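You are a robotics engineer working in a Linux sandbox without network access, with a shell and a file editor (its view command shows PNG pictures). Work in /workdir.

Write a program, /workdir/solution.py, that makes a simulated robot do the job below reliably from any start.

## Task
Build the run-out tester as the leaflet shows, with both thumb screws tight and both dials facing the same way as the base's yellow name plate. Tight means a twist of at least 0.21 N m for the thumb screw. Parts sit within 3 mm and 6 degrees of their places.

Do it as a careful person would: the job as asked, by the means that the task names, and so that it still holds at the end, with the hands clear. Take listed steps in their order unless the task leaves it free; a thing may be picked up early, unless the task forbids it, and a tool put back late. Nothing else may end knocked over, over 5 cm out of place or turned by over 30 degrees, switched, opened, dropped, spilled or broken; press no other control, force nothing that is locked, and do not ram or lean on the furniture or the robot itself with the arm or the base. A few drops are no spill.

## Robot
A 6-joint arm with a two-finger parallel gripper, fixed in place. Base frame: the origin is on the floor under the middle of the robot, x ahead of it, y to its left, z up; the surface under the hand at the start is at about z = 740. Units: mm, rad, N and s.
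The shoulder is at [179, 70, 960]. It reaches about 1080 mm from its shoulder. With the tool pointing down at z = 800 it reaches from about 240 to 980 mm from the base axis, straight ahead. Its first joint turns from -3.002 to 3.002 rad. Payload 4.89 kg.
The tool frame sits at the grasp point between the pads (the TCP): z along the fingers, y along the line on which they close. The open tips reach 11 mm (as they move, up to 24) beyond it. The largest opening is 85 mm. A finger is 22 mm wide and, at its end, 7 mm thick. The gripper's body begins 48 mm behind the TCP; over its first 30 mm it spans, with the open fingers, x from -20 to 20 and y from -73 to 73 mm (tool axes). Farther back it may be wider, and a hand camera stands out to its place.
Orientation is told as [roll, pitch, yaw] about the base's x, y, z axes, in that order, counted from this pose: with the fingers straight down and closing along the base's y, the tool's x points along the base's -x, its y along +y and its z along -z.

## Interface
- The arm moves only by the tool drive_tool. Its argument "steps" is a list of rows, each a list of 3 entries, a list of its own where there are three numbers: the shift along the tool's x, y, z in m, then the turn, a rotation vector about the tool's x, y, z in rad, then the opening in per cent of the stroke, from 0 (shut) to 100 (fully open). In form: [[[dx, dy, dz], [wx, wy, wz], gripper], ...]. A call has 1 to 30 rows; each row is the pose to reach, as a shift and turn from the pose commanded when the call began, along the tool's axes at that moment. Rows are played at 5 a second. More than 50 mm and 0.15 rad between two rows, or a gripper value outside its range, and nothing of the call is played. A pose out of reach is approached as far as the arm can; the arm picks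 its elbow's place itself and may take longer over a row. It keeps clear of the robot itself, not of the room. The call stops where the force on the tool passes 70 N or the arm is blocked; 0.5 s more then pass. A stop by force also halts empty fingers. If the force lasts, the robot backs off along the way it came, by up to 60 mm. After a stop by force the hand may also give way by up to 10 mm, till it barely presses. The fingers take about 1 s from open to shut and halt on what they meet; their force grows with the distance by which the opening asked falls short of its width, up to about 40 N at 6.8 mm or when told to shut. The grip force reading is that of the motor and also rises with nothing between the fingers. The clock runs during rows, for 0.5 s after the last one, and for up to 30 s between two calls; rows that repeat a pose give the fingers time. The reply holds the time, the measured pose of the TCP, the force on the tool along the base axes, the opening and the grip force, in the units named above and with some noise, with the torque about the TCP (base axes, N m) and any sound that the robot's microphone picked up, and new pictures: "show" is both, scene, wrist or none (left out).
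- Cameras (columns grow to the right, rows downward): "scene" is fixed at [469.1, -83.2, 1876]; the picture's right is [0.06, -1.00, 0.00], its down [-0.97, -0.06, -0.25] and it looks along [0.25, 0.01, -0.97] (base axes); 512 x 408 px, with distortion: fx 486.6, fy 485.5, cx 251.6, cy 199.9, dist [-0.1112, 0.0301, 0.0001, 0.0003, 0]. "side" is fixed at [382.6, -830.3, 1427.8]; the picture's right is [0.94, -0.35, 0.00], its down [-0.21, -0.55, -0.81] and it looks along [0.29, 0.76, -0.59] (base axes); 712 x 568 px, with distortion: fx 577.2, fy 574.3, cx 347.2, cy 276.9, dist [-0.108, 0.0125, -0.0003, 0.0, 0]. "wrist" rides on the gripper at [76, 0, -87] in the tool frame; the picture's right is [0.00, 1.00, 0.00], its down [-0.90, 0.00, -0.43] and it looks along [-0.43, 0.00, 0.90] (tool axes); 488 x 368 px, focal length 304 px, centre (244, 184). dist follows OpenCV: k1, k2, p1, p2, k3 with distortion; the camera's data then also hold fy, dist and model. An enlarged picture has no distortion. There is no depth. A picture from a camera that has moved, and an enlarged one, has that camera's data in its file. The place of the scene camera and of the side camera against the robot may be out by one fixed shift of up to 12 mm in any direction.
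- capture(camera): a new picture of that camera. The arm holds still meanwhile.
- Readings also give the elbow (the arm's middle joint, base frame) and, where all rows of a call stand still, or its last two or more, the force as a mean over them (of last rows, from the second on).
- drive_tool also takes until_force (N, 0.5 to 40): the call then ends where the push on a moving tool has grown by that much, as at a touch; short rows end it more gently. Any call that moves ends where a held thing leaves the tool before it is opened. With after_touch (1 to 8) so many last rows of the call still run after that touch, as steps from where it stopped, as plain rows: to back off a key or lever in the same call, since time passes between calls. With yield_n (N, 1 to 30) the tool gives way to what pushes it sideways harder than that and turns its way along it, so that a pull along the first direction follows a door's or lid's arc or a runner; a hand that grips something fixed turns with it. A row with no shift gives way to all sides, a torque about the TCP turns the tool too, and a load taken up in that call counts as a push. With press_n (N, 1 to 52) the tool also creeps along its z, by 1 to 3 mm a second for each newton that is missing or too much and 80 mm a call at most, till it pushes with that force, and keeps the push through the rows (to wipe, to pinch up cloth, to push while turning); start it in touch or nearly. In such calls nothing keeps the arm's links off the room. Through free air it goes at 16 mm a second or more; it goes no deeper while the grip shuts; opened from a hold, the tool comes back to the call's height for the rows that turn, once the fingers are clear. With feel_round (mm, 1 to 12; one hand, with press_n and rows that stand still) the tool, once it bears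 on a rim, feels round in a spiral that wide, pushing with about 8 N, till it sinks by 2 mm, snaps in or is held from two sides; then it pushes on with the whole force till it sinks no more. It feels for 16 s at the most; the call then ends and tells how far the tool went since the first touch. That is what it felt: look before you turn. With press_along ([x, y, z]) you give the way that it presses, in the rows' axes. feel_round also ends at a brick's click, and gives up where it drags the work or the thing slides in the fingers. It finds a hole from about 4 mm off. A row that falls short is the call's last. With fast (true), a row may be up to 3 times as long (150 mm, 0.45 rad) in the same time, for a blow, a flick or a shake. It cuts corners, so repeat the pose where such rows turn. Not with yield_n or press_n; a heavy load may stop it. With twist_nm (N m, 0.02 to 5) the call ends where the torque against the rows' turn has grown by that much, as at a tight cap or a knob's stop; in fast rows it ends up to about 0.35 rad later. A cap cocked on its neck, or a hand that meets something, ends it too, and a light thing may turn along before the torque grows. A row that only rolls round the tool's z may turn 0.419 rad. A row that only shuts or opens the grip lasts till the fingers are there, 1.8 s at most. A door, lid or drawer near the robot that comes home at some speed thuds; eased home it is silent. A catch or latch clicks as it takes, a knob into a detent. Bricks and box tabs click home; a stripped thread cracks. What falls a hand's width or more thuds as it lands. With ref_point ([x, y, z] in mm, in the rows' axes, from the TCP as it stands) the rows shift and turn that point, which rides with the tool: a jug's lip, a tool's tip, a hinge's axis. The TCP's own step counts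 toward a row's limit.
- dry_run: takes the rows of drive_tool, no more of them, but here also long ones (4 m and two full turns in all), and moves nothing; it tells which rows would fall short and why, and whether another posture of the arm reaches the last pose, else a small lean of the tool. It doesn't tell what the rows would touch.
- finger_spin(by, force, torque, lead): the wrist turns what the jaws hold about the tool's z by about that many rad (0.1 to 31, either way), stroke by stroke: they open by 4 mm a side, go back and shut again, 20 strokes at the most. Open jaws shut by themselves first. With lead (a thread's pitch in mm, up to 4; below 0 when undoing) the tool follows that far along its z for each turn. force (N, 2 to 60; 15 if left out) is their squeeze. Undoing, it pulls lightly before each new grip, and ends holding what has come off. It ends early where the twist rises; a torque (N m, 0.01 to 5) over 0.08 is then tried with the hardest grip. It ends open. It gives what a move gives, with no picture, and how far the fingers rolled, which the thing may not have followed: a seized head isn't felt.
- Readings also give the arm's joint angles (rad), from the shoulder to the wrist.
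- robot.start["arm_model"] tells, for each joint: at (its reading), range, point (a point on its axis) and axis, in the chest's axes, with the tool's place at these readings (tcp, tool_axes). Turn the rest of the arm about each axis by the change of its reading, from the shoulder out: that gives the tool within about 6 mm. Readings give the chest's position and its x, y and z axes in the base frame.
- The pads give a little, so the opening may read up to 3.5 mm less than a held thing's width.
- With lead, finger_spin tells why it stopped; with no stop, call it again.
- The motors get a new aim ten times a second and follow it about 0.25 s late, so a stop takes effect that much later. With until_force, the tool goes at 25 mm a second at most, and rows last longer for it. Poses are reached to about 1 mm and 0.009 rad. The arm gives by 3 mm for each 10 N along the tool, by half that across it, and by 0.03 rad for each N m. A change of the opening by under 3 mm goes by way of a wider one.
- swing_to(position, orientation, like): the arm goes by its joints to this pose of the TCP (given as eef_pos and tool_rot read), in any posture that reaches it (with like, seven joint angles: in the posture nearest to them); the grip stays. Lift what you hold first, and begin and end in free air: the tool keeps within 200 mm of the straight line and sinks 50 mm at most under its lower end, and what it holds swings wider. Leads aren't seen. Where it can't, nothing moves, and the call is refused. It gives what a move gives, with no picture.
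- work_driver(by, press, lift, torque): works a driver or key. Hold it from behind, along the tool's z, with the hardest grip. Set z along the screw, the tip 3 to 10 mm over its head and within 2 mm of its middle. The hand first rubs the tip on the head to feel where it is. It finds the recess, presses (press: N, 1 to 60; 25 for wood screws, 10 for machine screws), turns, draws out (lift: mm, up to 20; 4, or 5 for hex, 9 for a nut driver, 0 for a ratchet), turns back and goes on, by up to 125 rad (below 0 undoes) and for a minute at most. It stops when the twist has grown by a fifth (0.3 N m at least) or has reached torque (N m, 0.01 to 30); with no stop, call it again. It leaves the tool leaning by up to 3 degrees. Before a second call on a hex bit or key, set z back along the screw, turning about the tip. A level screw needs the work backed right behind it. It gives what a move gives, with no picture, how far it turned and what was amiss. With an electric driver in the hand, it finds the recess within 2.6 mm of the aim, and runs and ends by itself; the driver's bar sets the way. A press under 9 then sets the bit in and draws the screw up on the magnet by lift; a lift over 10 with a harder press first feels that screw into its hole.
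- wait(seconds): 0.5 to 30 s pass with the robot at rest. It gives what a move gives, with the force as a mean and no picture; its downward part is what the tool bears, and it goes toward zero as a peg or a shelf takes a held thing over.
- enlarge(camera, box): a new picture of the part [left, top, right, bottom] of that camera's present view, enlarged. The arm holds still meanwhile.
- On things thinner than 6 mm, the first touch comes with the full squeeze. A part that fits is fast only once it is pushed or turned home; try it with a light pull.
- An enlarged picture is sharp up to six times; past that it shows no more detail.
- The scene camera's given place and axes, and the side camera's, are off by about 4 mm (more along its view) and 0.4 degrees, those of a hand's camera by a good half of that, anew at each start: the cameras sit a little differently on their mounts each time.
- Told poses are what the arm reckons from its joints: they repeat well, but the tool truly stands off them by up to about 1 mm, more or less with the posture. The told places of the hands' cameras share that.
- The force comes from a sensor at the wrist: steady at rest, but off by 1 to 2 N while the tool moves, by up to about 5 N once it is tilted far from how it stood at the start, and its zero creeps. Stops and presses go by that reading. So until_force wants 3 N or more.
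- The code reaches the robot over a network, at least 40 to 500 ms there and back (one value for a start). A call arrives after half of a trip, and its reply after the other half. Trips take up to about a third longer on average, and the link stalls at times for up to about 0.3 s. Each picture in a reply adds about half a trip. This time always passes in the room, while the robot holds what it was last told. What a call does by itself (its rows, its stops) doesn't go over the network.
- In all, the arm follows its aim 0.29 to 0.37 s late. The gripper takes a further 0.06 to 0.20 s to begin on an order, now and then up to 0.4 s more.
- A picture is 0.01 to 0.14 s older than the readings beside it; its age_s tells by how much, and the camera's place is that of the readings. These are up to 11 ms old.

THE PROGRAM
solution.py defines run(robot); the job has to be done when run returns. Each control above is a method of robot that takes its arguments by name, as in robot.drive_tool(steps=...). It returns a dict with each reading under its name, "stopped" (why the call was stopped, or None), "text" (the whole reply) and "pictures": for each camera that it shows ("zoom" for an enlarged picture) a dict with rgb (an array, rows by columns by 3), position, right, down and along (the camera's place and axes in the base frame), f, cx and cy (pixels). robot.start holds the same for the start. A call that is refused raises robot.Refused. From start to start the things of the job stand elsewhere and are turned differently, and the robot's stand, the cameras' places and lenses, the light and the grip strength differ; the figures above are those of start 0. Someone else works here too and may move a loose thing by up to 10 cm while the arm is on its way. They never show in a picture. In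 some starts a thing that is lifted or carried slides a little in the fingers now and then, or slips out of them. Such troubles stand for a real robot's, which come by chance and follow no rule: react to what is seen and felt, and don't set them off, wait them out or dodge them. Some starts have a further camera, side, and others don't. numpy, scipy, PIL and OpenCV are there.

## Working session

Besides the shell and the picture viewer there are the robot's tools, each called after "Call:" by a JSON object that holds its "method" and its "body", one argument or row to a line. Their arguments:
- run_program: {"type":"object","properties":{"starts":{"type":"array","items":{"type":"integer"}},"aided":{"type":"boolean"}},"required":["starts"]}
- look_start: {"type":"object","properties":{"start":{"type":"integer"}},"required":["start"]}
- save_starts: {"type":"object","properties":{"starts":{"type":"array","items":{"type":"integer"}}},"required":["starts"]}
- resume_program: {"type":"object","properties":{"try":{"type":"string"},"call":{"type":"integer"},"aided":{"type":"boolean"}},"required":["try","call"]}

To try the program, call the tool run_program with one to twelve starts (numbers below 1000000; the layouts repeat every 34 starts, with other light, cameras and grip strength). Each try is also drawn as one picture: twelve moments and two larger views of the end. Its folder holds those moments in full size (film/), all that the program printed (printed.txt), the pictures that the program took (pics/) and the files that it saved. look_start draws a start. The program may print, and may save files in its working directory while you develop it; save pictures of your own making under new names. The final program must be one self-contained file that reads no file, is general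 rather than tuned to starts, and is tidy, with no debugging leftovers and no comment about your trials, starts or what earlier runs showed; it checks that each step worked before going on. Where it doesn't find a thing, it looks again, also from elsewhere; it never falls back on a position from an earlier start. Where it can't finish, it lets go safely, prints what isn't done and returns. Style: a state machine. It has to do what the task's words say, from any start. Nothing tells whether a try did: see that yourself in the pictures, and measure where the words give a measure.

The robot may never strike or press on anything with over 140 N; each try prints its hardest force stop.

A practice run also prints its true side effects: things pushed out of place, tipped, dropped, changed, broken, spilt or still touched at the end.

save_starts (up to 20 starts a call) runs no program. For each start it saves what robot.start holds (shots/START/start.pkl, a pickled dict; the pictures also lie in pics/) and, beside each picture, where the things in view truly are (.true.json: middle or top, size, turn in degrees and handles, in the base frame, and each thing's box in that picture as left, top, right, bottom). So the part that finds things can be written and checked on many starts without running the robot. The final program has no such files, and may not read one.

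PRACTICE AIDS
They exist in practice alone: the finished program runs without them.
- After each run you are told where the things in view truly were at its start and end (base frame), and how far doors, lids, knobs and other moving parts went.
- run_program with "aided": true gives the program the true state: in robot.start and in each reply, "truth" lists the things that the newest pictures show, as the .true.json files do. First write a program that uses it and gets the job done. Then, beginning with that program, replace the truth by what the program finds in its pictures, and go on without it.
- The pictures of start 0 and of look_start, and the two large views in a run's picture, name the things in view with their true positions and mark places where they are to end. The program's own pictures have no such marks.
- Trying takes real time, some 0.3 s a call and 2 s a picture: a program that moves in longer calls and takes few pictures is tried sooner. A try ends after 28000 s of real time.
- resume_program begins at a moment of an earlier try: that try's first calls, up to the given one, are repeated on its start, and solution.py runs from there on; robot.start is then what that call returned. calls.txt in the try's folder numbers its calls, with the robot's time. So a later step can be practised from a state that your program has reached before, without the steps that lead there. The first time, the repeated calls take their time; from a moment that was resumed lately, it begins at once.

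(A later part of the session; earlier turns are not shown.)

```bash
cd /workdir; wc -l src/*.py; ls runs | tail -20; cat dev/show.py; cat dev/hooks.py
```

```text
   100 src/a_head.py
   226 src/b_shapes.py
   184 src/c_vision.py
   446 src/d_survey.py
   180 src/e_arm.py
   397 src/f_plan.py
   753 src/g_job.py
  2286 total
016_start18
016_start5
016_start9
017_start13
017_start9
018_start0
018_start12
018_start14
018_start3
018_start7
018_start8
018_start9
019_start0
020_start20
020_start21
020_start22
020_start23
020_start24
020_start25
020_start26
"""show.py run tag... : saved views with the last fit drawn on them"""
from util import *
SH={s.name:s for s in [*STOCK,LEAFLET]}
def view(run,tag):
    d=pickle.load(open(f'/workdir/runs/{run}/views/{tag}.pkl','rb')); rgb=cv2.imread(f'/workdir/runs/{run}/views/{tag}.png')[...,::-1].copy()
    v=View(rgb,d['T'],d['f'],d['centre'])
    if d.get('scene'):
        v.rgb=rgb.astype(np.float32)
        if d['error'] is not None: v.T=d['error']@v.T
    else: v.screens=[(hand_shape(round(d['width']+1.5*(d['opening']<d['width']-3))),d['tool'])]
    v.d=d; v.things=[Thing(SH[n],T,b) for n,T,b,_ in d.get('things',[])]; v.part=next((t for t,x in zip(v.things,d.get('things',[])) if x[3]),None)
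    return v
def drawn(run,tag,plain=False):
    v=view(run,tag); im=np.clip(v.rgb,0,255).astype(np.uint8); best={}
    im=(255*(im/255.)**0.75).astype(np.uint8)
    for name,T,score,views,who in pickle.load(open(f'/workdir/runs/{run}/fits.pkl','rb')):
        for t,VT in views:
            if t==tag and (name not in best or score>best[name][0] or who not in('check','leaning')): best[name]=(score,T,VT)
    for name,(score,T,VT) in ({} if plain else best).items():
        w=View(v.rgb,VT,v.f,v.centre,[(s,inv(v.T@inv(VT))@P) for s,P in v.screens] if gap(VT,v.T)[0]>50 else v.screens)
        p=Probe(w,SH[name],T,1)
        for (a,b),k in zip(p.uv,p.support(T)): cv2.circle(im,(int(a*8-4),int(b*8-4)),8,(0,255,0) if k>.4 else (255,0,255),-1,cv2.LINE_AA,3)
    cv2.putText(im,run[4:]+' '+tag+' '+' '.join('%.2f'%b[0] for b in best.values()),(3,14),0,.5,(255,255,0),1)
    return im
def world(run,tag,step=1):
    v=view(run,tag); im=(255*(np.clip(v.rgb,0,255)/255.)**0.7).astype(np.uint8)
    for t in v.things:
        T=v.d['tool']@v.d['in_hand'] if t is v.part and v.d['in_hand'] is not None else t.T
        p,_=v.outline(t.shape,T)
        for a,b in v.project(p[::step])[0]: cv2.circle(im,(int(a*8-4),int(b*8-4)),6,(255,0,0) if t is v.part else (0,255,0),-1,cv2.LINE_AA,3)
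    cv2.putText(im,run[4:]+' '+tag,(3,14),0,.5,(255,255,0),1)
    return im
if __name__=='__main__':
    ims=[]
    for a in sys.argv[1:]:
        if '_start' in a: run=a
        elif a.endswith('w'): ims.append(world(run,'p%03d'%int(a[:-1]),2))
        else: ims.append(drawn(run,'p%03d'%int(a.strip('p')),a.endswith('p')))
    sheet(ims,'/tmp/a.png',1480)
# ======================= development instrumentation (not part of the final program)
import pickle as _pk, time as _tm, os as _os, traceback as _tb, sys as _sys
np.set_printoptions(precision=2, suppress=True, linewidth=200)
_log = None; _N = dict(calls=0, photo=0, t0=_tm.time()); _JOB = [None]
def LOG(*a):
    global _log
    if _log is None: _log = open('log.txt', 'w')
    _log.write(' '.join(('%.2f' % x) if isinstance(x, (float, np.floating)) else str(x) for x in a) + '\n'); _log.flush()
_STD = ('time_s', 'eef_pos', 'tool_rot', 'contact_force', 'ft_torque', 'width', 'gripper_force', 'joint angles', 'elbow', 'chest position', 'chest axes')
class _Proxy:
    def __init__(s, r): s.r = r; s.start = r.start; s.truth = None
    def __getattr__(s, name):
        if name == 'Refused': return s.r.Refused
        def call(**k):
            _N['calls'] += 1
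            r = getattr(s.r, name)(**k)
            if r.get('truth'): s.truth = r['truth']
            if 'eef_pos' in r:
                extra = [l for l in r['text'].split('\n') if l.split(':')[0] not in _STD and l.strip() and not l.startswith(('mean force','joints allow','hardest press','stops so far','stopped in'))]
                LOG('   #%d' % _N['calls'], name[:5], len(k.get('steps', [])), {a: b for a, b in k.items() if a not in ('steps', 'press_along')} or '', 't%.0f' % r['time_s'], r['eef_pos'], 'F', r['contact_force'], *(['T', r['ft_torque']] if name != 'drive_tool' else []), 'w', r['width'], (r['stopped'] or '').replace('the force on the tool changed by as much as was asked; the commanded pose now lies on the row\'s line, as far along as the tool got','TOUCH'), extra or '')
            return r
        return call
_fit = fit
_items = []
def fit(shape, T, views, *a, **k):
    f = _fit(shape, T, views, *a, **k)
    who = _sys._getframe(1).f_code.co_name
    if who == 'measure_mate': who = 'aim'
    if who == '<genexpr>' and shape is BASE and _sys._getframe(2).f_code.co_name == 'follow_base': who = 'carry'
    if who == 'look' and shape is not _JOB[0].part.shape: who = 'nb'
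    if who == 'account_for': who = 'nb'
    if who == '<dictcomp>' or who == 'find_in_seat': who = 'check'
    if who not in ('explain_patch', '<genexpr>', '<listcomp>', 'likeliest_pose', 'fit_propped'):
        LOG('   fit', who, shape.name, 'score', f.score, 'n', f.samples, 'moved', apply(f.T, shape.middle) - apply(T, shape.middle), 'rot', rotvec(f.T[:3, :3] @ T[:3, :3].T) / DEG, 'at', apply(f.T, shape.middle))
        _items.append((shape.name, f.T, f.score, [(getattr(v, 'tag', None) or _TAG.get(id(v.rgb)), v.T) for v in views], who))
    return f
_TAG = {}; _KEEP = []
_photo = Arm.photo
def _photo2(self, *a, **k):
    v = _photo(self, *a, **k); _N['photo'] += 1; v.tag = 'p%03d' % _N['photo']; _TAG[id(v.rgb)] = v.tag; _KEEP[:] = _KEEP[-8:] + [v.rgb]
    _os.makedirs('views', exist_ok=True)
    cv2.imwrite('views/%s.png' % v.tag, v.rgb[..., ::-1])
    j = _JOB[0]
    _pk.dump(dict(T=v.T, f=v.f, centre=v.centre, tool=self.T, width=self.width, opening=self.opening, in_hand=j.in_hand, gain=j.gain, things=[(t.shape.name, t.T, t.built, t is j.part) for t in j.things], truth=self.robot.truth), open('views/%s.pkl' % v.tag, 'wb'))
    LOG('   photo', v.tag, '#%d' % _N['calls'], 'f', round(v.f)); return v
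Arm.photo = _photo2
_isc = in_standard_colours
def in_standard_colours(view, *a):
    v, g = _isc(view, *a); v.tag = getattr(view, 'tag', None); return v, g
_map = Arm.scene_map
def _map2(self):
    v = _map(self); _N['photo'] += 1; v.tag = 'p%03d' % _N['photo']; _os.makedirs('views', exist_ok=True)
    cv2.imwrite('views/%s.png' % v.tag, np.clip(v.rgb[..., ::-1], 0, 255).astype(np.uint8))
    _pk.dump(dict(T=v.T, f=v.f, centre=v.centre, truth=self.robot.truth, scene=True, error=_JOB[0].scene_error), open('views/%s.pkl' % v.tag, 'wb')); LOG('   map', v.tag); return v
Arm.scene_map = _map2
_find = Chart.find
def _find2(self, shape, *a):
    fs = _find(self, shape, *a)
    for f in fs[:_sys._getframe(1).f_code.co_name == 'look']: LOG('   find', shape.name, f.score, apply(f.T, shape.middle), 'z', f.T[:3, 2], 'next', [('%.2f' % g.score, '%.1f' % g.T[2, 2]) for g in fs[1:3]])
    return fs
Chart.find = _find2
_lk = likeliest_pose
def likeliest_pose(shape, finds, charts, others):
    _pk.dump((shape.name, [(f.T, f.score, f.handicap) for f in finds], [c.view.tag for c in charts], [(t.shape.name, t.T) for t in others]), open('likely%03d.pkl' % _N['photo'], 'wb'))
    f = _lk(shape, finds, charts, others); LOG('   likeliest', f.score, apply(f.T, shape.middle), 'z', f.T[:3, 2])
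    _items.append((shape.name, f.T, f.score, [(c.view.tag, c.view.T) for c in charts], 'final')); return f
_prop = fit_propped
def fit_propped(shape, uv, charts, screens):
    _pk.dump((shape.name, uv, [c.view.tag for c in charts], [(t.shape.name, t.T) for t in _JOB[0].things]), open('propped%03d_%s.pkl' % (_N['photo'], shape.name[-3:]), 'wb'))
    t = _tm.time(); f = _prop(shape, uv, charts, screens); LOG('   propped', shape.name, f.score, apply(f.T, shape.middle), 'z', f.T[:3, 2], '%.0f s' % (_tm.time() - t))
    _items.append((shape.name, f.T, f.score, [(c.view.tag, c.view.T) for c in charts], 'propped')); return f
_stock = Job.take_stock
def _stock2(self, chart, least):
    n = list(self.things); _stock(self, chart, least)
    new = [t for t in self.things if t not in n]
    if new or self.missing(): LOG('   stock', '; '.join('%s %.2f %s' % (t.shape.name.split()[-1], t.trust, np.rint(t.middle).astype(int)) for t in new), 'MISSING' if self.missing() else '', *[s.name for s in self.missing()])
Job.take_stock = _stock2
def _wrap(name):
    f = getattr(Job, name)
    def g(self):
        _JOB[0] = self
        LOG('==', name, self.seat and '%d:%s' % (self.seats.index(self.seat), self.seat.shape.name), self.part and self.part.shape.name, 'aside' if self.waiting else '', 'call', _N['calls'], 'real %.0f' % (_tm.time() - _N['t0']))
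        _os.makedirs('states', exist_ok=True)
        if name in ('choose', 'insert', 'tighten', 'look'): _pk.dump(_dump(self), open('states/%04d_%s.pkl' % (_N['calls'], name), 'wb'))
        if STOP_AT(self, name): return None
        try: nxt = f(self)
        finally: _pk.dump(_items, open('fits.pkl', 'wb'))
        if name == 'plan' and self.move:
            m = self.move; LOG('   move cost', m.cost, 'w', m.width, 'open', m.take.opening, 'take', m.take.cost, 'tilt %.0f' % (angle_between(m.take.T[:3, 2], -EZ) / DEG), 'G', grasps_of(self.part.shape)[0][m.grasp][:3, 2:].T.ravel(), 'aside' if m.aside else '')
        return nxt
    g.__name__ = name; setattr(Job, name, g)
_SH = {s.name: s for s in [*STOCK, LEAFLET]}
def _dump(j):
    ix = lambda t: j.things.index(t) if t in j.things else None
    d = {k: v for k, v in j.__dict__.items() if not callable(v) and k not in ('arm', 'seats', 'things', 'base', 'seat', 'part', 'phantoms', 'waiting', 'move', 'leave', 'uncovered', 'spots', 'chest', 'wall')}
    flat = lambda o: o and {k: (flat(v) if isinstance(v, Stance) else v) for k, v in o.__dict__.items()}
    return dict(d=d, things=[dict(t.__dict__, shape=t.shape.name) for t in j.things], base=ix(j.base), part=ix(j.part), seat=j.seat and j.seats.index(j.seat), seats=[ix(s.part) for s in j.seats],
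                move=flat(j.move), leave=flat(getattr(j, 'leave', None)), arm={k: getattr(j.arm, k) for k in ('goal', 'opening', 'in_step', 'mount')}, lens=(j.arm.lens.rgb.shape, j.arm.lens.f, j.arm.lens.centre), q=j.arm.q)
def _restore(j, s):
    j.__dict__.update(s['d']); j.waiting = []; j.things = [Thing(**dict(t, shape=_SH[t['shape']])) for t in s['things']]
    at = lambda i: None if i is None else j.things[i]
    j.base, j.part, j.seat = at(s['base']), at(s['part']), None if s['seat'] is None else j.seats[s['seat']]
    for seat, i in zip(j.seats, s['seats']): seat.part = at(i)
    j.move = s['move'] and Move(**dict({'source': None, **s['move']}, take=Stance(**s['move']['take']))); j.leave = s['leave'] and Stance(**s['leave'])
    j.wall = Thing(WALL, far_edge(j.table), True)
    j.arm.__dict__.update(s['arm']); j.arm.lens = View(np.zeros(s['lens'][0], np.uint8), np.eye(4), *s['lens'][1:])
STATES = [n for n in ('survey', 'sweep', 'choose', 'look', 'plan', 'pick', 'carry', 'aim', 'put_down', 'insert', 'check', 'tighten', 'finish', 'inspect', 'search', 'scan_', 'give_up', 'nudge', 'set_aside', 'slide_bar') if hasattr(Job, n)]
for _n in STATES: _wrap(_n)
_sb = Job.setback
def _sb2(self, what, w=1): LOG('!! setback', what); return _sb(self, what, w)
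Job.setback = _sb2
STOP_AT = lambda job, name: False
RESUME = None
_run = run
def run(robot):
    try:
        if not RESUME: return _run(_Proxy(robot))
        first = _pk.load(open('/workdir/shots/0/start.pkl', 'rb')); p = _Proxy(robot); p.start = dict(first, **{k: v for k, v in robot.start.items() if k != 'pictures'})
        job = Job(p); _restore(job, _pk.load(open(RESUME, 'rb'))); state = getattr(job, RESUME[:-4].split('/')[-1][5:]); _N['calls'] = int(RESUME.split('/')[-1][:4])
        job.seat.setbacks = 0; job.arm.read(p.wait(seconds=0.5))
        while state: state = state()
    except Exception:
        LOG(_tb.format_exc()); print(_tb.format_exc()[-600:])
```

```bash
cd /workdir; cat src/g_job.py
```

```text
# ---------------------------------------------------------------- the job

PARKS = [pose([200, -380, 1090], rot(-1.2 * EZ) @ TOOL_DOWN), pose([40, 450, 1090], rot(1.4 * EZ) @ TOOL_DOWN)]
# What is on the table, in the order in which it is best told apart.
STOCK = {BASE: 1, BRIDGE: 1, SCREW_RACK: 1, PIN_RACK: 1, DIAL: 2, CRADLE: 1, VEE: 2, SCREW: 2,
         COLLAR: 2, PIN: 1, STOP: 1, BUSH: 2, PILLAR: 2, BAR: 1, DOWEL: 4}
DOUBTFUL = 0.4
BAR_PLAY = 6.0
# By how many degrees a long part may have swung between the fingers, in the order in which that is tried.
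SWINGS = {DIAL: (0, 3.3, -3.3, 6.6, -6.6, 0), SCREW: (0, 1.3, -1.3, 0)}
# The screws' pitch, the way that they go when turned in, the least turn that this takes, and the twist to reach.
THREAD_PITCH, THREAD_LENGTH, THREAD_TURN, TIGHT = 1.25, 7.5, 20.0, 0.3


@dataclass(eq=False)
class Seat:
    """A part's place on the base. The part slides into it by depth, and the fingers stay over floor."""
    shape: Shape
    place: np.ndarray
    depth: float
    floor: float
    mate: "Seat" = None
    part: Thing = None
    tight: bool = False
    setbacks: int = 0


def leaflet_steps():
    """The seats in the leaflet's order."""
    ends, sides = (-PILLAR_X, PILLAR_X), (-BUSH_X, BUSH_X)
    bridge = Seat(BRIDGE, pose([0, 0, 86]), 8, 75)
    collars = [Seat(COLLAR, pose([x, 0, 95]), 3, 98, bridge) for x in ends]
    bushes = [Seat(BUSH, pose([x, 0, 87.3]), 11, 98, bridge) for x in sides]
    return [*(Seat(DOWEL, pose([x, y, 13]), 14, BASE_TOP) for x, y in DOWEL_HOLES),
            *(Seat(VEE, pose([x, 0, BASE_TOP]), 18, BASE_TOP) for x in (-66, 66)),
            Seat(STOP, pose([STOP_X, 0, 13]), 14, BASE_TOP),
            Seat(BAR, pose([-88, 0, 59.5], lying(0)), 18, BASE_TOP),
            *(Seat(PILLAR, pose([x, 0, BASE_TOP - SOCKET_DEPTH]), SOCKET_DEPTH, BASE_TOP) for x in ends),
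            bridge, *collars,
            *(Seat(SCREW, pose([x, 0, BASE_TOP - SOCKET_DEPTH]), 87, 108, collar) for x, collar in zip(ends, collars)),
            Seat(PIN, pose([0, 0, 65.5]), 32.5, 98, bridge), *bushes,
            *(Seat(DIAL, pose([x, 0, 65.5]), 42, 98, bush) for x, bush in zip(sides, bushes))]


class Stuck(Exception):
    """The job cannot go on."""


class Job:
    """A state machine: each state is a method that returns the next one."""

    def __init__(self, robot):
        self.arm, self.seats, self.things = Arm(robot), leaflet_steps(), []
        self.base = self.table = self.gain = self.scene_error = None
        self.seat, self.parks = self.seats[0], list(PARKS)
        self.part = self.move = self.leave = self.in_hand = self.trouble = None
        self.phantoms, self.misses, self.waiting, self.spots, self.uncovered = [], [], [], [], []
        self.swept = self.inspected = False
        self.chest, self.wall = Thing(CHEST, np.eye(4), True), None

    # ------------------------------------------------------------ helpers

    def others(self, *without):
        """The things on the table, but for these and the one in the hand."""
        return [t for t in self.things if t not in without and (t is not self.part or self.in_hand is None)]

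    def room(self, *without, margin=USUAL_MARGIN):
        return Room(self.arm.linkage, [*self.others(*without), *filter(None, (self.chest, self.wall))], margin)

    def screens(self, *without):
        held = [] if self.in_hand is None or self.part in without else [(self.part.shape, self.arm.T @ self.in_hand)]
        return [(t.shape, t.T) for t in self.others(*without)] + held

    def loose(self, shape):
        return [t for t in self.things if t.shape is shape and not t.built]

    def missing(self):
        return [s for s, count in STOCK.items() if sum(t.shape is s for t in self.things) < count]

    def doubtful(self):
        return [t for t in self.things if t.trust < DOUBTFUL]

    def neighbours(self, part, distance):
        """The things within a distance of a part, the nearest first."""
        tree = cKDTree(part.points)
        gaps = {t: tree.query(t.points[::3], distance_upper_bound=distance)[0].min() for t in self.others(part)
                if norm(t.middle - part.middle) < t.shape.radius + part.shape.radius + distance}
        return sorted((t for t in gaps if gaps[t] < distance), key=gaps.get)

    def movable(self, thing):
        return thing.shape in GRIPS and not thing.built and thing not in self.waiting

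    def lift_for(self, part):
        """How far a part has to rise to be free of what is round it."""
        points, low = self.room(part).points, part.points[:, 2].min()
        beside = cKDTree(part.points[:, :2]).query(points[:, :2], distance_upper_bound=8)[0] < 8
        return max(STANDOFF, min(points[beside, 2].max(initial=0) - low + 12, 110))

    def burdens(self, part):
        """The loose parts that lie on a part."""
        above = (part.points[::2, None] + np.outer(np.arange(4, 60, 3), EZ)).reshape(-1, 3)
        return [t for t in self.neighbours(part, 30) if self.movable(t) and t.middle[2] > part.middle[2] - 2
                and t.shape.inside(apply(inv(t.T), above), -1.0).sum() > 3]

    def travel(self, T, opening=STROKE):
        """Goes to a pose by a way that clears everything; an empty hand takes that opening. Tells whether it got there."""
        arm = self.arm
        held = None if self.in_hand is None else (self.part.shape, self.in_hand)
        poses = self.room().route(arm.q, arm.linkage.joints(T), arm.width if held else max(arm.width, opening), held)
        if poses is None:
            return False
        arm.opening = arm.opening if held else opening
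        done = arm.drive([*poses[:-1], T], rest=2)
        arm.settle()
        return done

    def look_from(self, target, distance, slant, avoid=()):
        T = self.room(self.part).viewpoint(target, distance, slant, self.arm.mount, self.arm.q, STROKE, avoid)
        return T is not None and self.travel(T)

    def chart(self, points=None, margin=0):
        """A picture of the hand camera in which to find things."""
        view, self.gain = in_standard_colours(self.arm.photo(points, margin), self.things, self.gain)
        return Chart(view)

    def move_base(self, T):
        change = T @ inv(self.base.T)
        for thing in self.things:
            thing.T = change @ thing.T if thing.built else thing.T

    def seat_pose(self, seat):
        T = self.base.T @ seat.place
        if seat.mate:
            mate, nominal = seat.mate.part.T, self.base.T @ seat.mate.place
            point = apply(mate @ inv(nominal), T[:3, 3]) if seat.mate.shape is BRIDGE else mate[:3, 3]
            T = pose([*point[:2], T[2, 3]], T[:3, :3])
        return T

    def seat_site(self, room):
        seat = self.seat
        return Site(room, seat.shape, self.seat_pose(seat), LEAVING, self.base.T[2, 3] + seat.floor, seat.depth + 45,
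                    self.misses, aimed=seat.shape is not BAR)

    def holding(self):
        return self.move.width - 4.5 < self.arm.width < self.move.width + 3

    def grip_trouble(self):
        """The state that deals with a grip that has gone wrong, or None."""
        if self.arm.width < 2.5:
            return self.start_over("it slipped out")
        if not self.holding() and not self.move.aside:
            self.setback("it has turned in the fingers")
            return self.set_aside
        return None

    def setback(self, what, weight=1):
        print(f"{self.seat.shape.name}: {what}")
        self.seat.setbacks += weight
        if self.seat.setbacks > 16:
            raise Stuck(what)

    def start_over(self, what, weight=1):
        """Gives up what is known of the part's place."""
        self.things = [t for t in self.things if t is not self.part or t.built]
        self.part = self.in_hand = None
        self.setback(what, weight)
        return self.survey

    # ------------------------------------------------------------ finding things

    def survey(self):
        """Maps the table with the scene camera."""
        self.travel(self.parks[0])
        view = self.arm.scene_map()
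        if self.scene_error is None and not self.calibrate(view):
            self.parks.reverse()
            return self.start_over("the base was not found", 4)
        view.T = self.scene_error @ view.T
        chart = Chart(view)
        leaflet = Thing(LEAFLET, chart.find_leaflet().T)
        chart.explain(leaflet)
        self.table = chart.table_outline()
        chart.keep_to(self.table)
        self.wall = Thing(WALL, far_edge(self.table), True)
        for base in chart.find(BASE, 0.45)[:1]:
            if gap(base.T, self.base.T)[0] > 3:
                self.move_base(base.T)
        built = [t for t in self.things if t.built]
        for thing in built:
            chart.explain(thing)
        stayed = [t for t in self.others() if not t.built and t.shape is not LEAFLET and t.trust == 1 and chart.confirm(t)]
        self.things = [leaflet, *built, *stayed] + [self.part] * (self.in_hand is not None)
        self.take_stock(chart, 0.28)
        patches = sorted(chart.leftovers(), key=lambda uv: not any(chart.has_colour(uv, s) for s in self.missing()))
        self.spots = [view.on_level(uv.mean(0), TABLE_Z + 25) for uv in patches[:8]]
        self.swept = False
        return self.search if self.in_hand is None else self.carry

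    def take_stock(self, chart, least_score):
        """Adds the missing things that a chart shows. Those of one colour vie for its patches, the larger ones first."""
        for colour in dict.fromkeys(shape.colour for shape in STOCK):
            while True:
                found = [Thing(shape, f.T, trust=f.score) for shape in self.missing() if shape.colour == colour
                         for f in chart.find(shape, least_score)]
                found = [t for t in found if all(p.shape is not t.shape or norm(t.middle - p.middle) > 10 for p in self.phantoms)]
                if not found:
                    break
                self.things.append(max(found, key=lambda t: t.trust + 0.002 * t.shape.radius))
                chart.explain(self.things[-1])

    def account_for(self, chart, things, spare=None):
        """Corrects the places of these things by a chart of the hand camera, and takes them out of it. Returns those that it belies."""
        belied = []
        for thing in things:
            if not thing.built:
                found = fit(thing.shape, thing.T, [chart.view], (1.5, 1.5, 0.01), (1e-4, 1e-4, 0.005), 2.5, self.screens(thing))
                if found.score > 0.4 and found.samples > 40:
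                    thing.T, thing.trust = found.T, thing.trust if thing.shape in GRIPS else 1.0
                elif found.score < 0.15 and found.samples > 60 and thing.trust > 0 and thing.shape in STOCK:
                    belied.append(thing)
            chart.explain(thing, spare)
        return belied

    def scan(self, spot, slant=0.0):
        """Looks round a spot with the hand camera, which overrules the map there, for the things that are missing."""
        if not self.look_from(spot, 290, slant):
            return
        chart = self.chart()
        chart.keep_to(self.table)
        sought = {shape.colour for shape in self.missing()}
        unsure = [t for t in self.things if norm(t.middle - spot) < 90 and t.trust < (1 if t.shape.colour in sought else DOUBTFUL)]
        self.things = [t for t in self.things if t not in unsure]
        self.account_for(chart, [t for t in self.things if norm(t.middle - spot) < 330 + t.shape.radius])
        self.take_stock(chart, 0.45)
        for thing in unsure:
            if thing.trust >= DOUBTFUL and thing.shape in self.missing() and not any(
                    t.shape.colour == thing.shape.colour and norm(t.middle - thing.middle) < 15 for t in self.things):
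                self.things.append(thing)
                chart.explain(thing)
        for uv in chart.leftovers()[:3]:
            shapes = [s for s in self.missing() if s in GRIPS and chart.has_colour(uv, s)]
            if shapes and norm(chart.view.on_level(uv.mean(0), spot[2]) - spot) < 120:
                self.examine(chart, uv, shapes)
        self.take_stock(chart, 0.28)

    def examine(self, chart, uv, shapes):
        """Looks at a patch from two more sides and adds the thing, of one of these shapes, that is propped up there."""
        charts, spot = [chart], chart.view.on_level(uv.mean(0), TABLE_Z + 25)
        for _ in range(2):
            if self.look_from(spot, 260, 35 * DEG, [unit(spot - c.view.eye) for c in charts]):
                charts.append(self.chart(spot + np.array([[0, 0, -25], [0, 0, 60]]), 60))
                for thing in self.things:
                    charts[-1].explain(thing)
        found, shape = max(((fit_propped(s, uv, charts, self.others()), s) for s in shapes), key=lambda pair: pair[0].score)
        if found.score > 0.33:
            self.things.append(Thing(shape, found.T))
            chart.explain(self.things[-1])

    def search(self):
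        """Looks at the spots that the map leaves in doubt."""
        for thing in self.doubtful():
            if thing in self.things:
                self.scan(thing.middle)
        while self.spots and self.missing():
            self.scan(self.spots.pop(0))
        self.spots = []
        return self.choose

    def calibrate(self, scene):
        """Finds the errors of both cameras' given places from pictures of the base. Tells whether it saw the base."""
        arm, chart = self.arm, Chart(scene)
        leaflet = Thing(LEAFLET, chart.find_leaflet().T)
        chart.explain(leaflet)
        finds = chart.find(BASE, 0.2)
        if not finds:
            return False
        seen = fit(BASE, finds[0].T, [scene], (5, 5, 20), LEVEL_TURN)
        self.base = Thing(BASE, pose([*seen.T[:2, 3], TABLE_Z], seen.T[:3, :3]), True)
        self.things, views = [leaflet, self.base], []
        outward = azimuth(seen.T[:3, 3] - arm.linkage.shoulder)
        for height, yaw in ((260, -1.7), (260, 0), (260, 1.7), (135, 1.7), (135, 0), (135, -1.7)):
            if self.travel(pose(self.base.T[:3, 3] + height * EZ, rot((outward + yaw) * EZ) @ TOOL_DOWN)):
                views.append(arm.photo())
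        if len(views) < 3:
            return False
        poses = [self.base.T @ turn(a * DEG * EZ) for a in (-1, 0, 1)]
        rough = search(BASE, poses, [Responses(v, 3.0) for v in views[:3]], 35, 1.5)[0]
        error, found = fit_mount(BASE, rough.T, views)
        if found.score < 0.3:
            return False
        arm.mount, self.base.T = arm.mount @ error, found.T
        self.scene_error = found.T @ inv(seen.T)
        self.gain = in_standard_colours(views[1], self.things, None)[1]
        return True

    def sweep(self):
        """Goes over the table with the hand camera for a missing part, and then lifts what it could lie under."""
        if not self.swept:
            self.swept, self.phantoms = True, []
            spots = [np.array([x, y, TABLE_Z]) for x, y in product(range(460, 1100, 190), range(-600, 520, 220))]
< truncated lines 303-467 >
        if gap(arm.T, T)[0] < 2.5:
            held = shifted(held, (inv(arm.T) @ T)[:3, 3] * [1, 0, 1])
            arm.grip(0)
            trouble = None if self.holding() else "the grip failed"
        if trouble:
            self.misses.append(T)
            arm.grip(take.opening)
            arm.rise(STANDOFF)
            self.setback(trouble)
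            self.spots = [part.middle] if self.missing() else []
            return self.search if self.spots else self.look
        self.in_hand = held
        arm.rise(self.lift_for(part))
        return self.grip_trouble() or self.carry

    def carry(self):
        """Brings the part over its target, and checks that the base is where it was."""
        arm, room, aside = self.arm, self.room(), self.move.aside
        site = Site(room, self.part.shape, self.move.target, LEAVING) if aside else self.seat_site(room)
        self.leave = site.stance(self.move.grasp)
        if self.leave.T is None:
            self.setback("there is no room at the target")
            return self.set_aside
        arrived = self.travel(shifted(self.leave.T, (45 + (0 if aside else self.seat.depth)) * EZ))
        if state := self.grip_trouble():
            return state
        if not arrived:
            self.misses.append(self.leave.T)
            self.setback("the way to the seat is blocked")
            return self.survey
        if not aside and not self.follow_base(arm.photo()):
            self.setback("the base is not where it was")
            return self.survey
        return self.aim

    def follow_base(self, view):
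        """Corrects the base's place by a picture; a leap has to fit clearly better. Tells whether the base may be there."""
        near, far = (fit(BASE, self.base.T, [view], (play, play, 0.01), (1e-4, 1e-4, swing), reach, self.screens(self.base))
                     for play, swing, reach in ((0.7, 0.002, 2.0), (3, 0.03, 4.0)))
        found = far if far.score > near.score + 0.08 else near
        if found.score > 0.3 and found.samples > 100:
            self.move_base(found.T)
        return found.score > 0.2 or found.samples < 100

    def set_aside(self):
        """Looks for a free spot on which the part can be left as it is held: at rest, or else as flat as may be."""
        room, shape, now = self.room(), self.part.shape, (self.arm.T @ self.in_hand)[:3, :3]
        swings = [rot(a * DEG * self.arm.T[:3, 1]) @ now for a in range(-90, 91, 15)]
        swings.sort(key=lambda R: ((shape.points.mean(0) - shape.points) @ R[2]).max())
        for R in [rest[0] for rest in RESTS[shape]] + swings:
            for T in staging_poses(room, self.table, shape, R, 1 if shape.round and R[2, 2] == 1 else 360):
                if Site(room, shape, T, LEAVING).stance(self.move.grasp).T is not None:
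                    self.move = replace(self.move, target=T, aside=True)
                    return self.carry
        raise Stuck("there is no room to put it down")

    def pinch(self):
        """The point, in the tool's frame, midway between the places where the pads bear on the part."""
        points = apply(self.in_hand, self.part.shape.points)
        off_pad = np.maximum(abs(points - (tip_reach(self.move.width) - 19) * EZ)[:, ::2] - [11, 19], 0).max(1)
        bearing = abs(points[:, 1]) - 10 * off_pad
        return points[bearing > bearing.max() - 0.8].mean(0) * [1, 0, 1]

    def measure_in_hand(self, view):
        """Finds where the part sits between the fingers; it may have slid or turned there."""
        shape, held, pinch = self.part.shape, self.in_hand, self.pinch()
        own = [View(view.rgb, self.arm.mount, view.f, view.centre, [(view.screens[0][0], np.eye(4))])]
        tilt = (0.06, 0.06, 0.06) if shape is DIAL else (0.02, 0.06, 0.02)
        found = fit(shape, held, own, (0.35, 0.2, 0.6), tilt, 2.0, pivot=pinch)
        if found.score < 0.56 or norm(apply(found.T @ inv(held), pinch) - pinch) > 1.2 or gap(found.T, held)[1] > 2.5 * DEG:
            starts = [(shifted(turned_about(held, pinch, rot(a * DEG * EY)), shift), pinch + shift)
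                      for shift in np.array(list(product((-4, 0, 4), (0,), range(-3, 13, 3)))) for a in (-19, -11, -5, 0, 5, 11, 19)]
            other = max((fit(shape, T, own, (1.2, 0.2, 1.2), tilt, 2.0, pivot=p) for T, p in starts),
                        key=lambda f: f.score - 0.003 * norm(apply(f.T, shape.points) - apply(held, shape.points)).mean())
            found = other if other.score > found.score + 0.08 else found
        return found

    def tool_for(self, target):
        """The tool's pose that puts the held part at a target, turned as little as may be from the present."""
        now, shape = self.arm.T @ self.in_hand, self.part.shape
        T = min(twins(shape, target), key=lambda P: gap(P, now)[1])
        if shape.round:
            T = pose(T[:3, 3], align(now[:3, 2], T[:3, 2]) @ now[:3, :3])
        return T @ inv(self.in_hand)

    def measure_mate(self, view):
        """Finds, in a close picture, the thing that the part goes into. Tells whether it may be there."""
        mate = self.seat.mate.part if self.seat.mate else self.base
        found = fit(mate.shape, mate.T, [view], (0.7, 0.7, 0.01), (1e-4, 1e-4, 0.002), 2.0, self.screens(mate))
        if found.score > 0.35 and self.seat.mate:
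            mate.T = found.T
        elif found.score > 0.35:
            self.move_base(found.T)
        return found.score > 0.18 or found.samples < 50

    def aim(self):
        """Measures part and seat in one picture, close to each other."""
        arm, seat, part = self.arm, self.seat, self.part
        target, depth = (self.move.target, 0) if self.move.aside else (self.seat_pose(seat), seat.depth)
        arm.line(shifted(self.tool_for(target), (depth + 16) * EZ), 8.0, rest=2, until_force=8)
        arm.settle()
        if state := self.grip_trouble():
            return state
        points = apply(arm.T @ self.in_hand, part.shape.points)
        view = arm.photo(np.vstack([points, points[points[:, 2] < points[:, 2].min() + 3] - 22 * EZ]), 12)
        found = self.measure_in_hand(view)
        if found.score > 0.25:
            self.in_hand = found.T
        if self.move.aside:
            return self.put_down
        if not self.measure_mate(view) and seat.setbacks % 4 == 0:
            arm.rise(30)
            self.setback("the seat is not where it was")
            return self.survey
        return self.insert

    def let_go(self):
        arm = self.arm
        self.part.T, self.in_hand = arm.T @ self.in_hand, None
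        arm.grip(self.leave.opening)
        arm.rise(STANDOFF)

    def put_down(self):
        """Lowers the part onto the table."""
        arm, T = self.arm, self.tool_for(self.move.target)
        arm.line(shifted(T, 5 * EZ), 5.0, until_force=6)
        arm.line(shifted(T, -4 * EZ), 1.0, until_force=3)
        self.let_go()
        self.part.T = resting(self.part.shape, self.move.target[:3, :3], self.part.middle, TABLE_Z)
        self.part = self.waiting[0] if self.waiting else self.part
        return self.choose

    def enter(self):
        """Brings the part's foot over its seat, and returns the tool's pose for the seated part.

        A long part may have swung between the fingers unseen, so its tip is tried in the hole to either side.
        """
        arm, seat, held, pinch = self.arm, self.seat, self.in_hand, self.pinch()
        for swing in SWINGS.get(seat.shape, (0,)):
            self.in_hand = turned_about(held, pinch, rot(swing * DEG * EY))
            T = shifted(self.tool_for(self.seat_pose(seat)), BAR_PLAY * (seat.shape is BAR) * self.base.T[:3, 0])
            arm.line(shifted(T, (seat.depth + 5) * EZ), 5.0, until_force=8)
            if seat.shape not in SWINGS or arm.line(shifted(T, (seat.depth - 7) * EZ), 1.5, until_force=5):
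                break
            arm.rise(5 + seat.depth + T[2, 3] - arm.goal[2, 3])
        return T

    def push_home(self, T):
        """Slides the part down to a pose of the tool, feeling round where it catches. Returns how far it falls short."""
        arm, seat = self.arm, self.seat
        for tries_left in (2, 1, 0):
            arm.line(pose([*arm.goal[:2, 3], T[2, 3] - 6], T[:3, :3]), 2.0, until_force=8)
            short = arm.T[2, 3] - T[2, 3]
            if short < max(seat.depth - 5, 1.2) or not tries_left:
                short = arm.press(15)[2, 3] - T[2, 3]
                if short < 2.2 or seat.shape is BAR:
                    break
            if not tries_left or seat.shape is DIAL and short > 26:
                break
            arm.press(15, feel_round=4)
        return short

    def insert(self):
        """Slides the part into its seat and pushes it home. The bar goes in clear of the end stop."""
        arm, seat = self.arm, self.seat
        T = self.enter()
        short = self.push_home(T) if norm((arm.T - T)[:2, 3]) < 5 else seat.depth
        if not self.holding():
            arm.rise(seat.depth + STANDOFF)
            return self.grip_trouble() or self.aim
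        if short > 2.8:
            arm.rise(seat.depth + 30 - min(short, seat.depth))
            self.setback("it does not go in")
            return self.aim if seat.setbacks % 3 else self.set_aside
        self.let_go()
        return self.slide_bar if seat.shape is BAR else self.check

    def slide_bar(self):
        """Pushes the bar along its vees up to the end stop, with the side of the shut fingers."""
        arm, along = self.arm, self.base.T[:3, 0]
        point = apply(self.seat_pose(self.seat), BAR.high[2] * EZ) + 11.5 * along + (tip_reach(0) - 5) * EZ
        ends = [pose(point, rot((azimuth(along) + a) * EZ) @ TOOL_DOWN) for a in (0, np.pi)]
        for end in sorted(ends, key=lambda T: gap(T, arm.T)[1]):
            start = shifted(end, (BAR_PLAY + 16) * along)
            if self.travel(shifted(start, 30 * EZ), 0):
                pushed = arm.line(start, 5.0, until_force=6) and (arm.line(end, 2.0, until_force=6) or gap(arm.T, end)[0] < 2)
                arm.line(shifted(arm.goal, 4 * along), 2.0, rest=0)
                arm.rise(STANDOFF)
                if pushed:
                    return self.check
        self.setback("it does not slide up to the stop")
        return self.look

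    def find_in_seat(self, views, play):
        """Updates the part's pose from pictures of its seat, and tells whether it sits right."""
        part, T = self.part, self.seat_pose(self.seat)
        fits = {z: fit(part.shape, shifted(T, z * EZ), views, (play, play, 3), (0.005, 0.005, 0.1), 2.0, self.screens(part))
                for z in (0, 4, 8, 13)}
        found = fits[max(fits, key=lambda z: fits[z].score - 0.08 * (z > 0))]
        right = found.score > 0.28 and found.T[2, 3] < T[2, 3] + 2 + play and gap(found.T, T)[1] < 4 * DEG
        part.T = pose([*found.T[:2, 3], T[2, 3]], T[:3, :3]) if right else found.T
        return right

    def sits_right(self):
        """Whether the part sits right, as seen from above and from the side."""
        points, views = apply(self.seat_pose(self.seat), self.part.shape.points), []
        for slant in (0, 40 * DEG):
            if self.look_from(points.mean(0), 210 + 0.5 * self.part.shape.radius, slant):
                views.append(self.arm.photo(points, 20))
        return not views or self.find_in_seat(views, 1.0)

    def check(self):
        """Looks whether the part sits in its seat. The bar, a dial and any part in doubt get a closer look."""
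        seat, part = self.seat, self.part
        points = apply(self.seat_pose(seat), part.shape.points)
        if not (part.shape not in (BAR, DIAL) and self.find_in_seat([self.arm.photo(points, 16)], 0.2) or self.sits_right()):
            self.setback("it does not sit right")
            return self.look
        part.built, seat.part = True, part
        return self.tighten if seat.shape is SCREW else self.choose

    def tighten(self):
        """Grips the screw's head from above and turns it down until it is tight."""
        arm, part = self.arm, self.part
        head = apply(part.T, 106.5 * EZ) + (tip_reach(29.6) - 7) * EZ
        T = pose(head, rot((azimuth(head - arm.linkage.shoulder) - 0.2) * EZ) @ TOOL_DOWN)
        if self.travel(shifted(T, 40 * EZ), 42):
            found = fit(SCREW, part.T, [arm.photo(part.points)], (1.5, 1.5, 0.3), 1e-4, 2.0, self.screens(part))
            T = shifted(T, (found.T - part.T)[:3, 3] * [1, 1, 0] * (found.score > 0.3))
            arm.line(T, 4.0, until_force=6)
        if gap(arm.T, T)[0] > 3:
            self.setback("its head cannot be reached", 3)
            return self.tighten
        turned = 0
        while True:
            rolled, tight = arm.spin(by=31, force=15, torque=TIGHT, lead=THREAD_PITCH)
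            turned += rolled
            if tight and turned > THREAD_TURN:
                break
            if tight:
                self.setback("it jams before it is down", 4)
                turned -= arm.spin(by=-4, force=15, lead=-THREAD_PITCH)[0]
                arm.grip(42)
            elif turned > 3 * THREAD_TURN or rolled < 1:
                self.setback("it is not tight yet", 3)
        arm.rise(STANDOFF)
        part.T, self.seat.tight = shifted(part.T, -THREAD_LENGTH * EZ), True
        return self.choose

    def inspect(self):
        """Looks once more at the first dial, beside which the second was set."""
        self.seat, self.inspected = self.seats[-2], True
        self.part = self.seat.part
        if self.sits_right():
            return self.finish
        self.part.built, self.seat.part = False, None
        self.setback("it has been disturbed")
        return self.look

    def give_up(self):
        """Frees the hand. If even setting the part aside fails, it is lowered onto whatever is under it."""
        if self.in_hand is not None:
            self.arm.line(shifted(self.arm.goal, (TABLE_Z - self.arm.goal[2, 3]) * EZ), 4.0, until_force=4)
            self.leave = Stance(0, self.arm.T, self.arm.width + 10)
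            self.let_go()
        return self.finish

    def finish(self):
        """Takes the hand away and reports."""
        if self.arm.width < 60 and self.arm.T[2, 3] < TABLE_Z + 200:
            self.arm.rise(STANDOFF)
        self.travel(self.parks[0])
        undone = [seat.shape.name + (" (not tight)" if seat.part else "") for seat in self.seats
                  if seat.part is None or seat.shape is SCREW and not seat.tight]
        print(f"Stopped, as {self.trouble}. Not done: {', '.join(undone)}." if self.trouble else "The run-out tester is built.")


def run(robot):
    job = Job(robot)
    state, stops = job.survey, 0
    while state and stops < 3:
        try:
            state = state()
        except (Stuck, robot.Refused) as trouble:
            job.trouble, stops = job.trouble or str(trouble), stops + 1
            state = job.set_aside if job.in_hand is not None and stops == 1 else job.give_up
```

```bash
cd /workdir; sed -n 296,470p src/g_job.py
```

```text
        return True

    def sweep(self):
        """Goes over the table with the hand camera for a missing part, and then lifts what it could lie under."""
        if not self.swept:
            self.swept, self.phantoms = True, []
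            spots = [np.array([x, y, TABLE_Z]) for x, y in product(range(460, 1100, 190), range(-600, 520, 220))]
            spots = [p for p in spots if cv2.pointPolygonTest(self.table[:, :2].astype(np.float32), p[:2], True) > -40]
            for spot in sorted(spots, key=lambda p: norm(p - self.base.middle)):
                if not self.loose(self.seat.shape):
                    self.scan(spot, 12 * DEG * (self.seat.setbacks % 3))
            return self.choose
        for cover in self.loose(DIAL) + self.loose(BRIDGE):
            if cover not in self.uncovered:
                self.uncovered.append(cover)
                self.spots, self.waiting = [cover.middle], []
                return self.turn_to(cover)
        self.parks.reverse()
        return self.start_over("it was not found", 5)

    # ------------------------------------------------------------ choosing

    def choose(self):
        """Picks the next seat and a part for it."""
        seat = next((s for s in self.seats if s.part is None), None)
        if seat is None or self.trouble:
            return self.finish if self.trouble or self.inspected else self.inspect
        if seat is not self.seat:
            self.seat, self.misses = seat, []
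        parts, self.waiting = self.loose(seat.shape), []
        if self.part not in parts:
            self.part = None
        if self.spots or not parts:
            return self.search if self.spots else self.sweep
        on_base = self.burdens(self.base)
        self.part = self.part or min(parts, key=lambda t: (
            t not in on_base, len(self.burdens(t)), len(self.neighbours(t, 20)), norm(t.middle - self.base.middle)))
        return self.look

    def obstacles(self):
        """The loose parts that lie on the part or, if that is on its way to its seat, on the base."""
        on_base = [] if self.waiting else [t for t in self.burdens(self.base) if t is not self.part]
        return self.burdens(self.part) + on_base

    def turn_to(self, other):
        """Lets the part wait while another is set aside."""
        self.setback(f"the {other.shape.name} is in the way")
        self.waiting.append(self.part)
        self.part = other
        return self.look

    def lose_sight(self, what):
        """Uncovers a part that does not show well, or else strikes it from the stock."""
        for other in self.burdens(self.part):
            return self.turn_to(other)
        self.phantoms.append(self.part)
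        return self.start_over(what)

    def look_again_for(self, other):
        """Seeks a neighbour of the part close by and, failing that, on a new map."""
        self.setback(f"the {other.shape.name} beside it is not where it was")
        other.trust = 0
        self.scan(other.middle)
        if other.shape not in self.missing():
            return self.choose
        self.phantoms.append(other)
        return self.survey

    def look(self):
        """Measures the part and its neighbours with the hand camera, from two sides where there is doubt."""
        part, shape = self.part, self.part.shape
        distance = 210 + 0.5 * shape.radius
        if not self.look_from(part.middle, distance, 0):
            return self.start_over("there is no view of it")
        chart = self.chart(part.points, 32)
        views, near = [chart.view], self.neighbours(part, 110)
        for other in self.account_for(chart, near, part):
            return self.look_again_for(other)
        finds = chart.find(shape, 0.25)
        known = fit(shape, part.T, views, LEVEL, LEVEL_TURN, 2.5, self.screens(part))
        if known.score > (0.4 if part.trust < 1 else 0.28) and not any(same_place(shape, known.T, f.T) for f in finds):
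            finds = sorted([*finds, Find(known.T, known.score - 0.05, 0.05)], key=lambda f: -f.score)
        if not finds:
            return self.lose_sight("it is not where it was")
        finds = [f for f in finds if f.score > finds[0].score - 0.1 and norm(apply(f.T, shape.middle) - apply(finds[0].T, shape.middle)) < 25]
        found = fit(shape, finds[0].T, views, LEVEL, LEVEL_TURN, 1.5)
        part.T = found.T
        if len(finds) > 1 or found.score < 0.5 or self.neighbours(part, 6):
            lengthwise = [unit(side * part.T[:3, 2] - EZ) for side in (-0.84, 0.84) if shape.round and abs(part.T[2, 2]) < 0.7]
            if self.look_from(part.middle, distance, 40 * DEG, [unit(part.middle - chart.view.eye), *lengthwise]):
                slanted = self.chart(np.vstack([part.points, part.points + 25 * EZ]), 15)
                for thing in near:
                    slanted.explain(thing, part)
                found = likeliest_pose(shape, finds, [chart, slanted], near)
        if found.score < 0.28 and part.trust < 1:
            return self.lose_sight("its pose is not clear")
        part.T, part.trust = found.T, 1.0
        if shape.round and abs(part.T[2, 2]) > 0.9 and near:
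            part.T = turned_about(part.T, part.middle, rot((azimuth(near[0].T[:3, 0]) - azimuth(part.T[:3, 0])) * EZ))
        return self.plan

    def best_way(self, room, part, to_seat):
        """The best move that brings a part to the seat or nearer to it, or else just out of the way."""
        target, lift = self.seat_site(room) if to_seat else None, self.lift_for(part)
        sideways = unit(np.cross(part.middle - self.arm.linkage.shoulder, EZ))
        for lean in (0, 8 * DEG, 16 * DEG) if part.shape is BRIDGE else (0,):
            T = turned_about(part.T, part.middle, rot(lean * sideways))
            source = Site(room, part.shape, shifted(T, 12 * lean * EZ), TAKING, rise=lift, misses=self.misses)
            move = target and best_move(source, target)
            if not move or move.cost > 8:
                move = cheapest([move, staging_move(source, target, self.table)])
            if move:
                return move
        return None

    def plan(self):
        """Chooses how to move the part, or which other part to set aside first."""
        part, to_seat = self.part, not self.waiting
        for other in self.obstacles():
            return self.turn_to(other)
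        self.move = self.best_way(self.room(part), part, to_seat)
        if not self.move or to_seat and self.move.take.cost > 3:
            options = {}
            around = self.neighbours(Thing(part.shape, self.seat_pose(self.seat)), 45) if to_seat and not self.move else []
            for other in [t for t in self.neighbours(part, 45)[:4] + around if self.movable(t) and t is not part]:
                after = self.best_way(self.room(part, other), part, to_seat)
                if after and (not self.move or after.cost < self.move.cost - 2):
                    first = self.best_way(self.room(other), other, False)
                    options[other] = after.cost + (first.cost if first else 40)
            if options and (not self.move or min(options.values()) < self.move.cost):
                return self.turn_to(min(options, key=options.get))
        if not self.move and len(self.misses) % 4 < 2:
            self.move = self.best_way(self.room(part, margin=LEAST_MARGIN), part, to_seat)
        return self.pick if self.move else self.nudge

    def nudge(self):
        """Pushes a part that cannot be gripped to where it can be, or else makes room round it."""
        arm, part = self.arm, self.part
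        push = best_push(self.room(part, margin=LEAST_MARGIN), part, self.table, self.misses)
        if push is None:
            for other in filter(self.movable, self.neighbours(part, 45)):
                return self.turn_to(other)
            return self.start_over("there is no way to grip it", 2)
        start, end = push
        self.setback("it has to be pushed clear")
        self.misses.append(start)
        if self.travel(shifted(start, 30 * EZ), 0):
            arm.line(start, 3.0, until_force=5)
            if gap(arm.T, start)[0] < 2.5:
                arm.line(end, 2.0, until_force=12)
                part.T = shifted(part.T, (arm.T - start)[:3, 3] * [0.8, 0.8, 0])
                arm.line(shifted(arm.goal, 4 * unit((start - end)[:3, 3])), 2.0, rest=0)
            arm.rise(30)
        return self.look

    # ------------------------------------------------------------ moving a part

    def pick(self):
        """Checks the part's place from just above, grips it and lifts it."""
        arm, part, take = self.arm, self.part, self.move.take
        if not self.travel(shifted(take.T, STANDOFF * EZ), take.opening):
            self.misses.append(take.T)
            return self.start_over("the way to it is blocked")
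        found = fit(part.shape, part.T, [arm.photo(part.points)], (2, 2, 0.1), LEVEL_TURN, 2.5, self.screens(part))
        if found.score < 0.3:
            self.setback("it has moved")
            return self.look
        T, held = found.T @ inv(part.T) @ take.T, inv(take.T) @ self.move.source
        part.T = found.T
        arm.line(shifted(T, 35 * EZ), rest=0)
        arm.line(T, 4.0, until_force=6)
        trouble = "the fingers met something"
        if gap(arm.T, T)[0] < 2.5:
            held = shifted(held, (inv(arm.T) @ T)[:3, 3] * [1, 0, 1])
            arm.grip(0)
```

```bash
cd /workdir/dev; python3 show.py 020_start20 102 103 104 106 107 108 114 115 && echo ok
```

```text
ok
```

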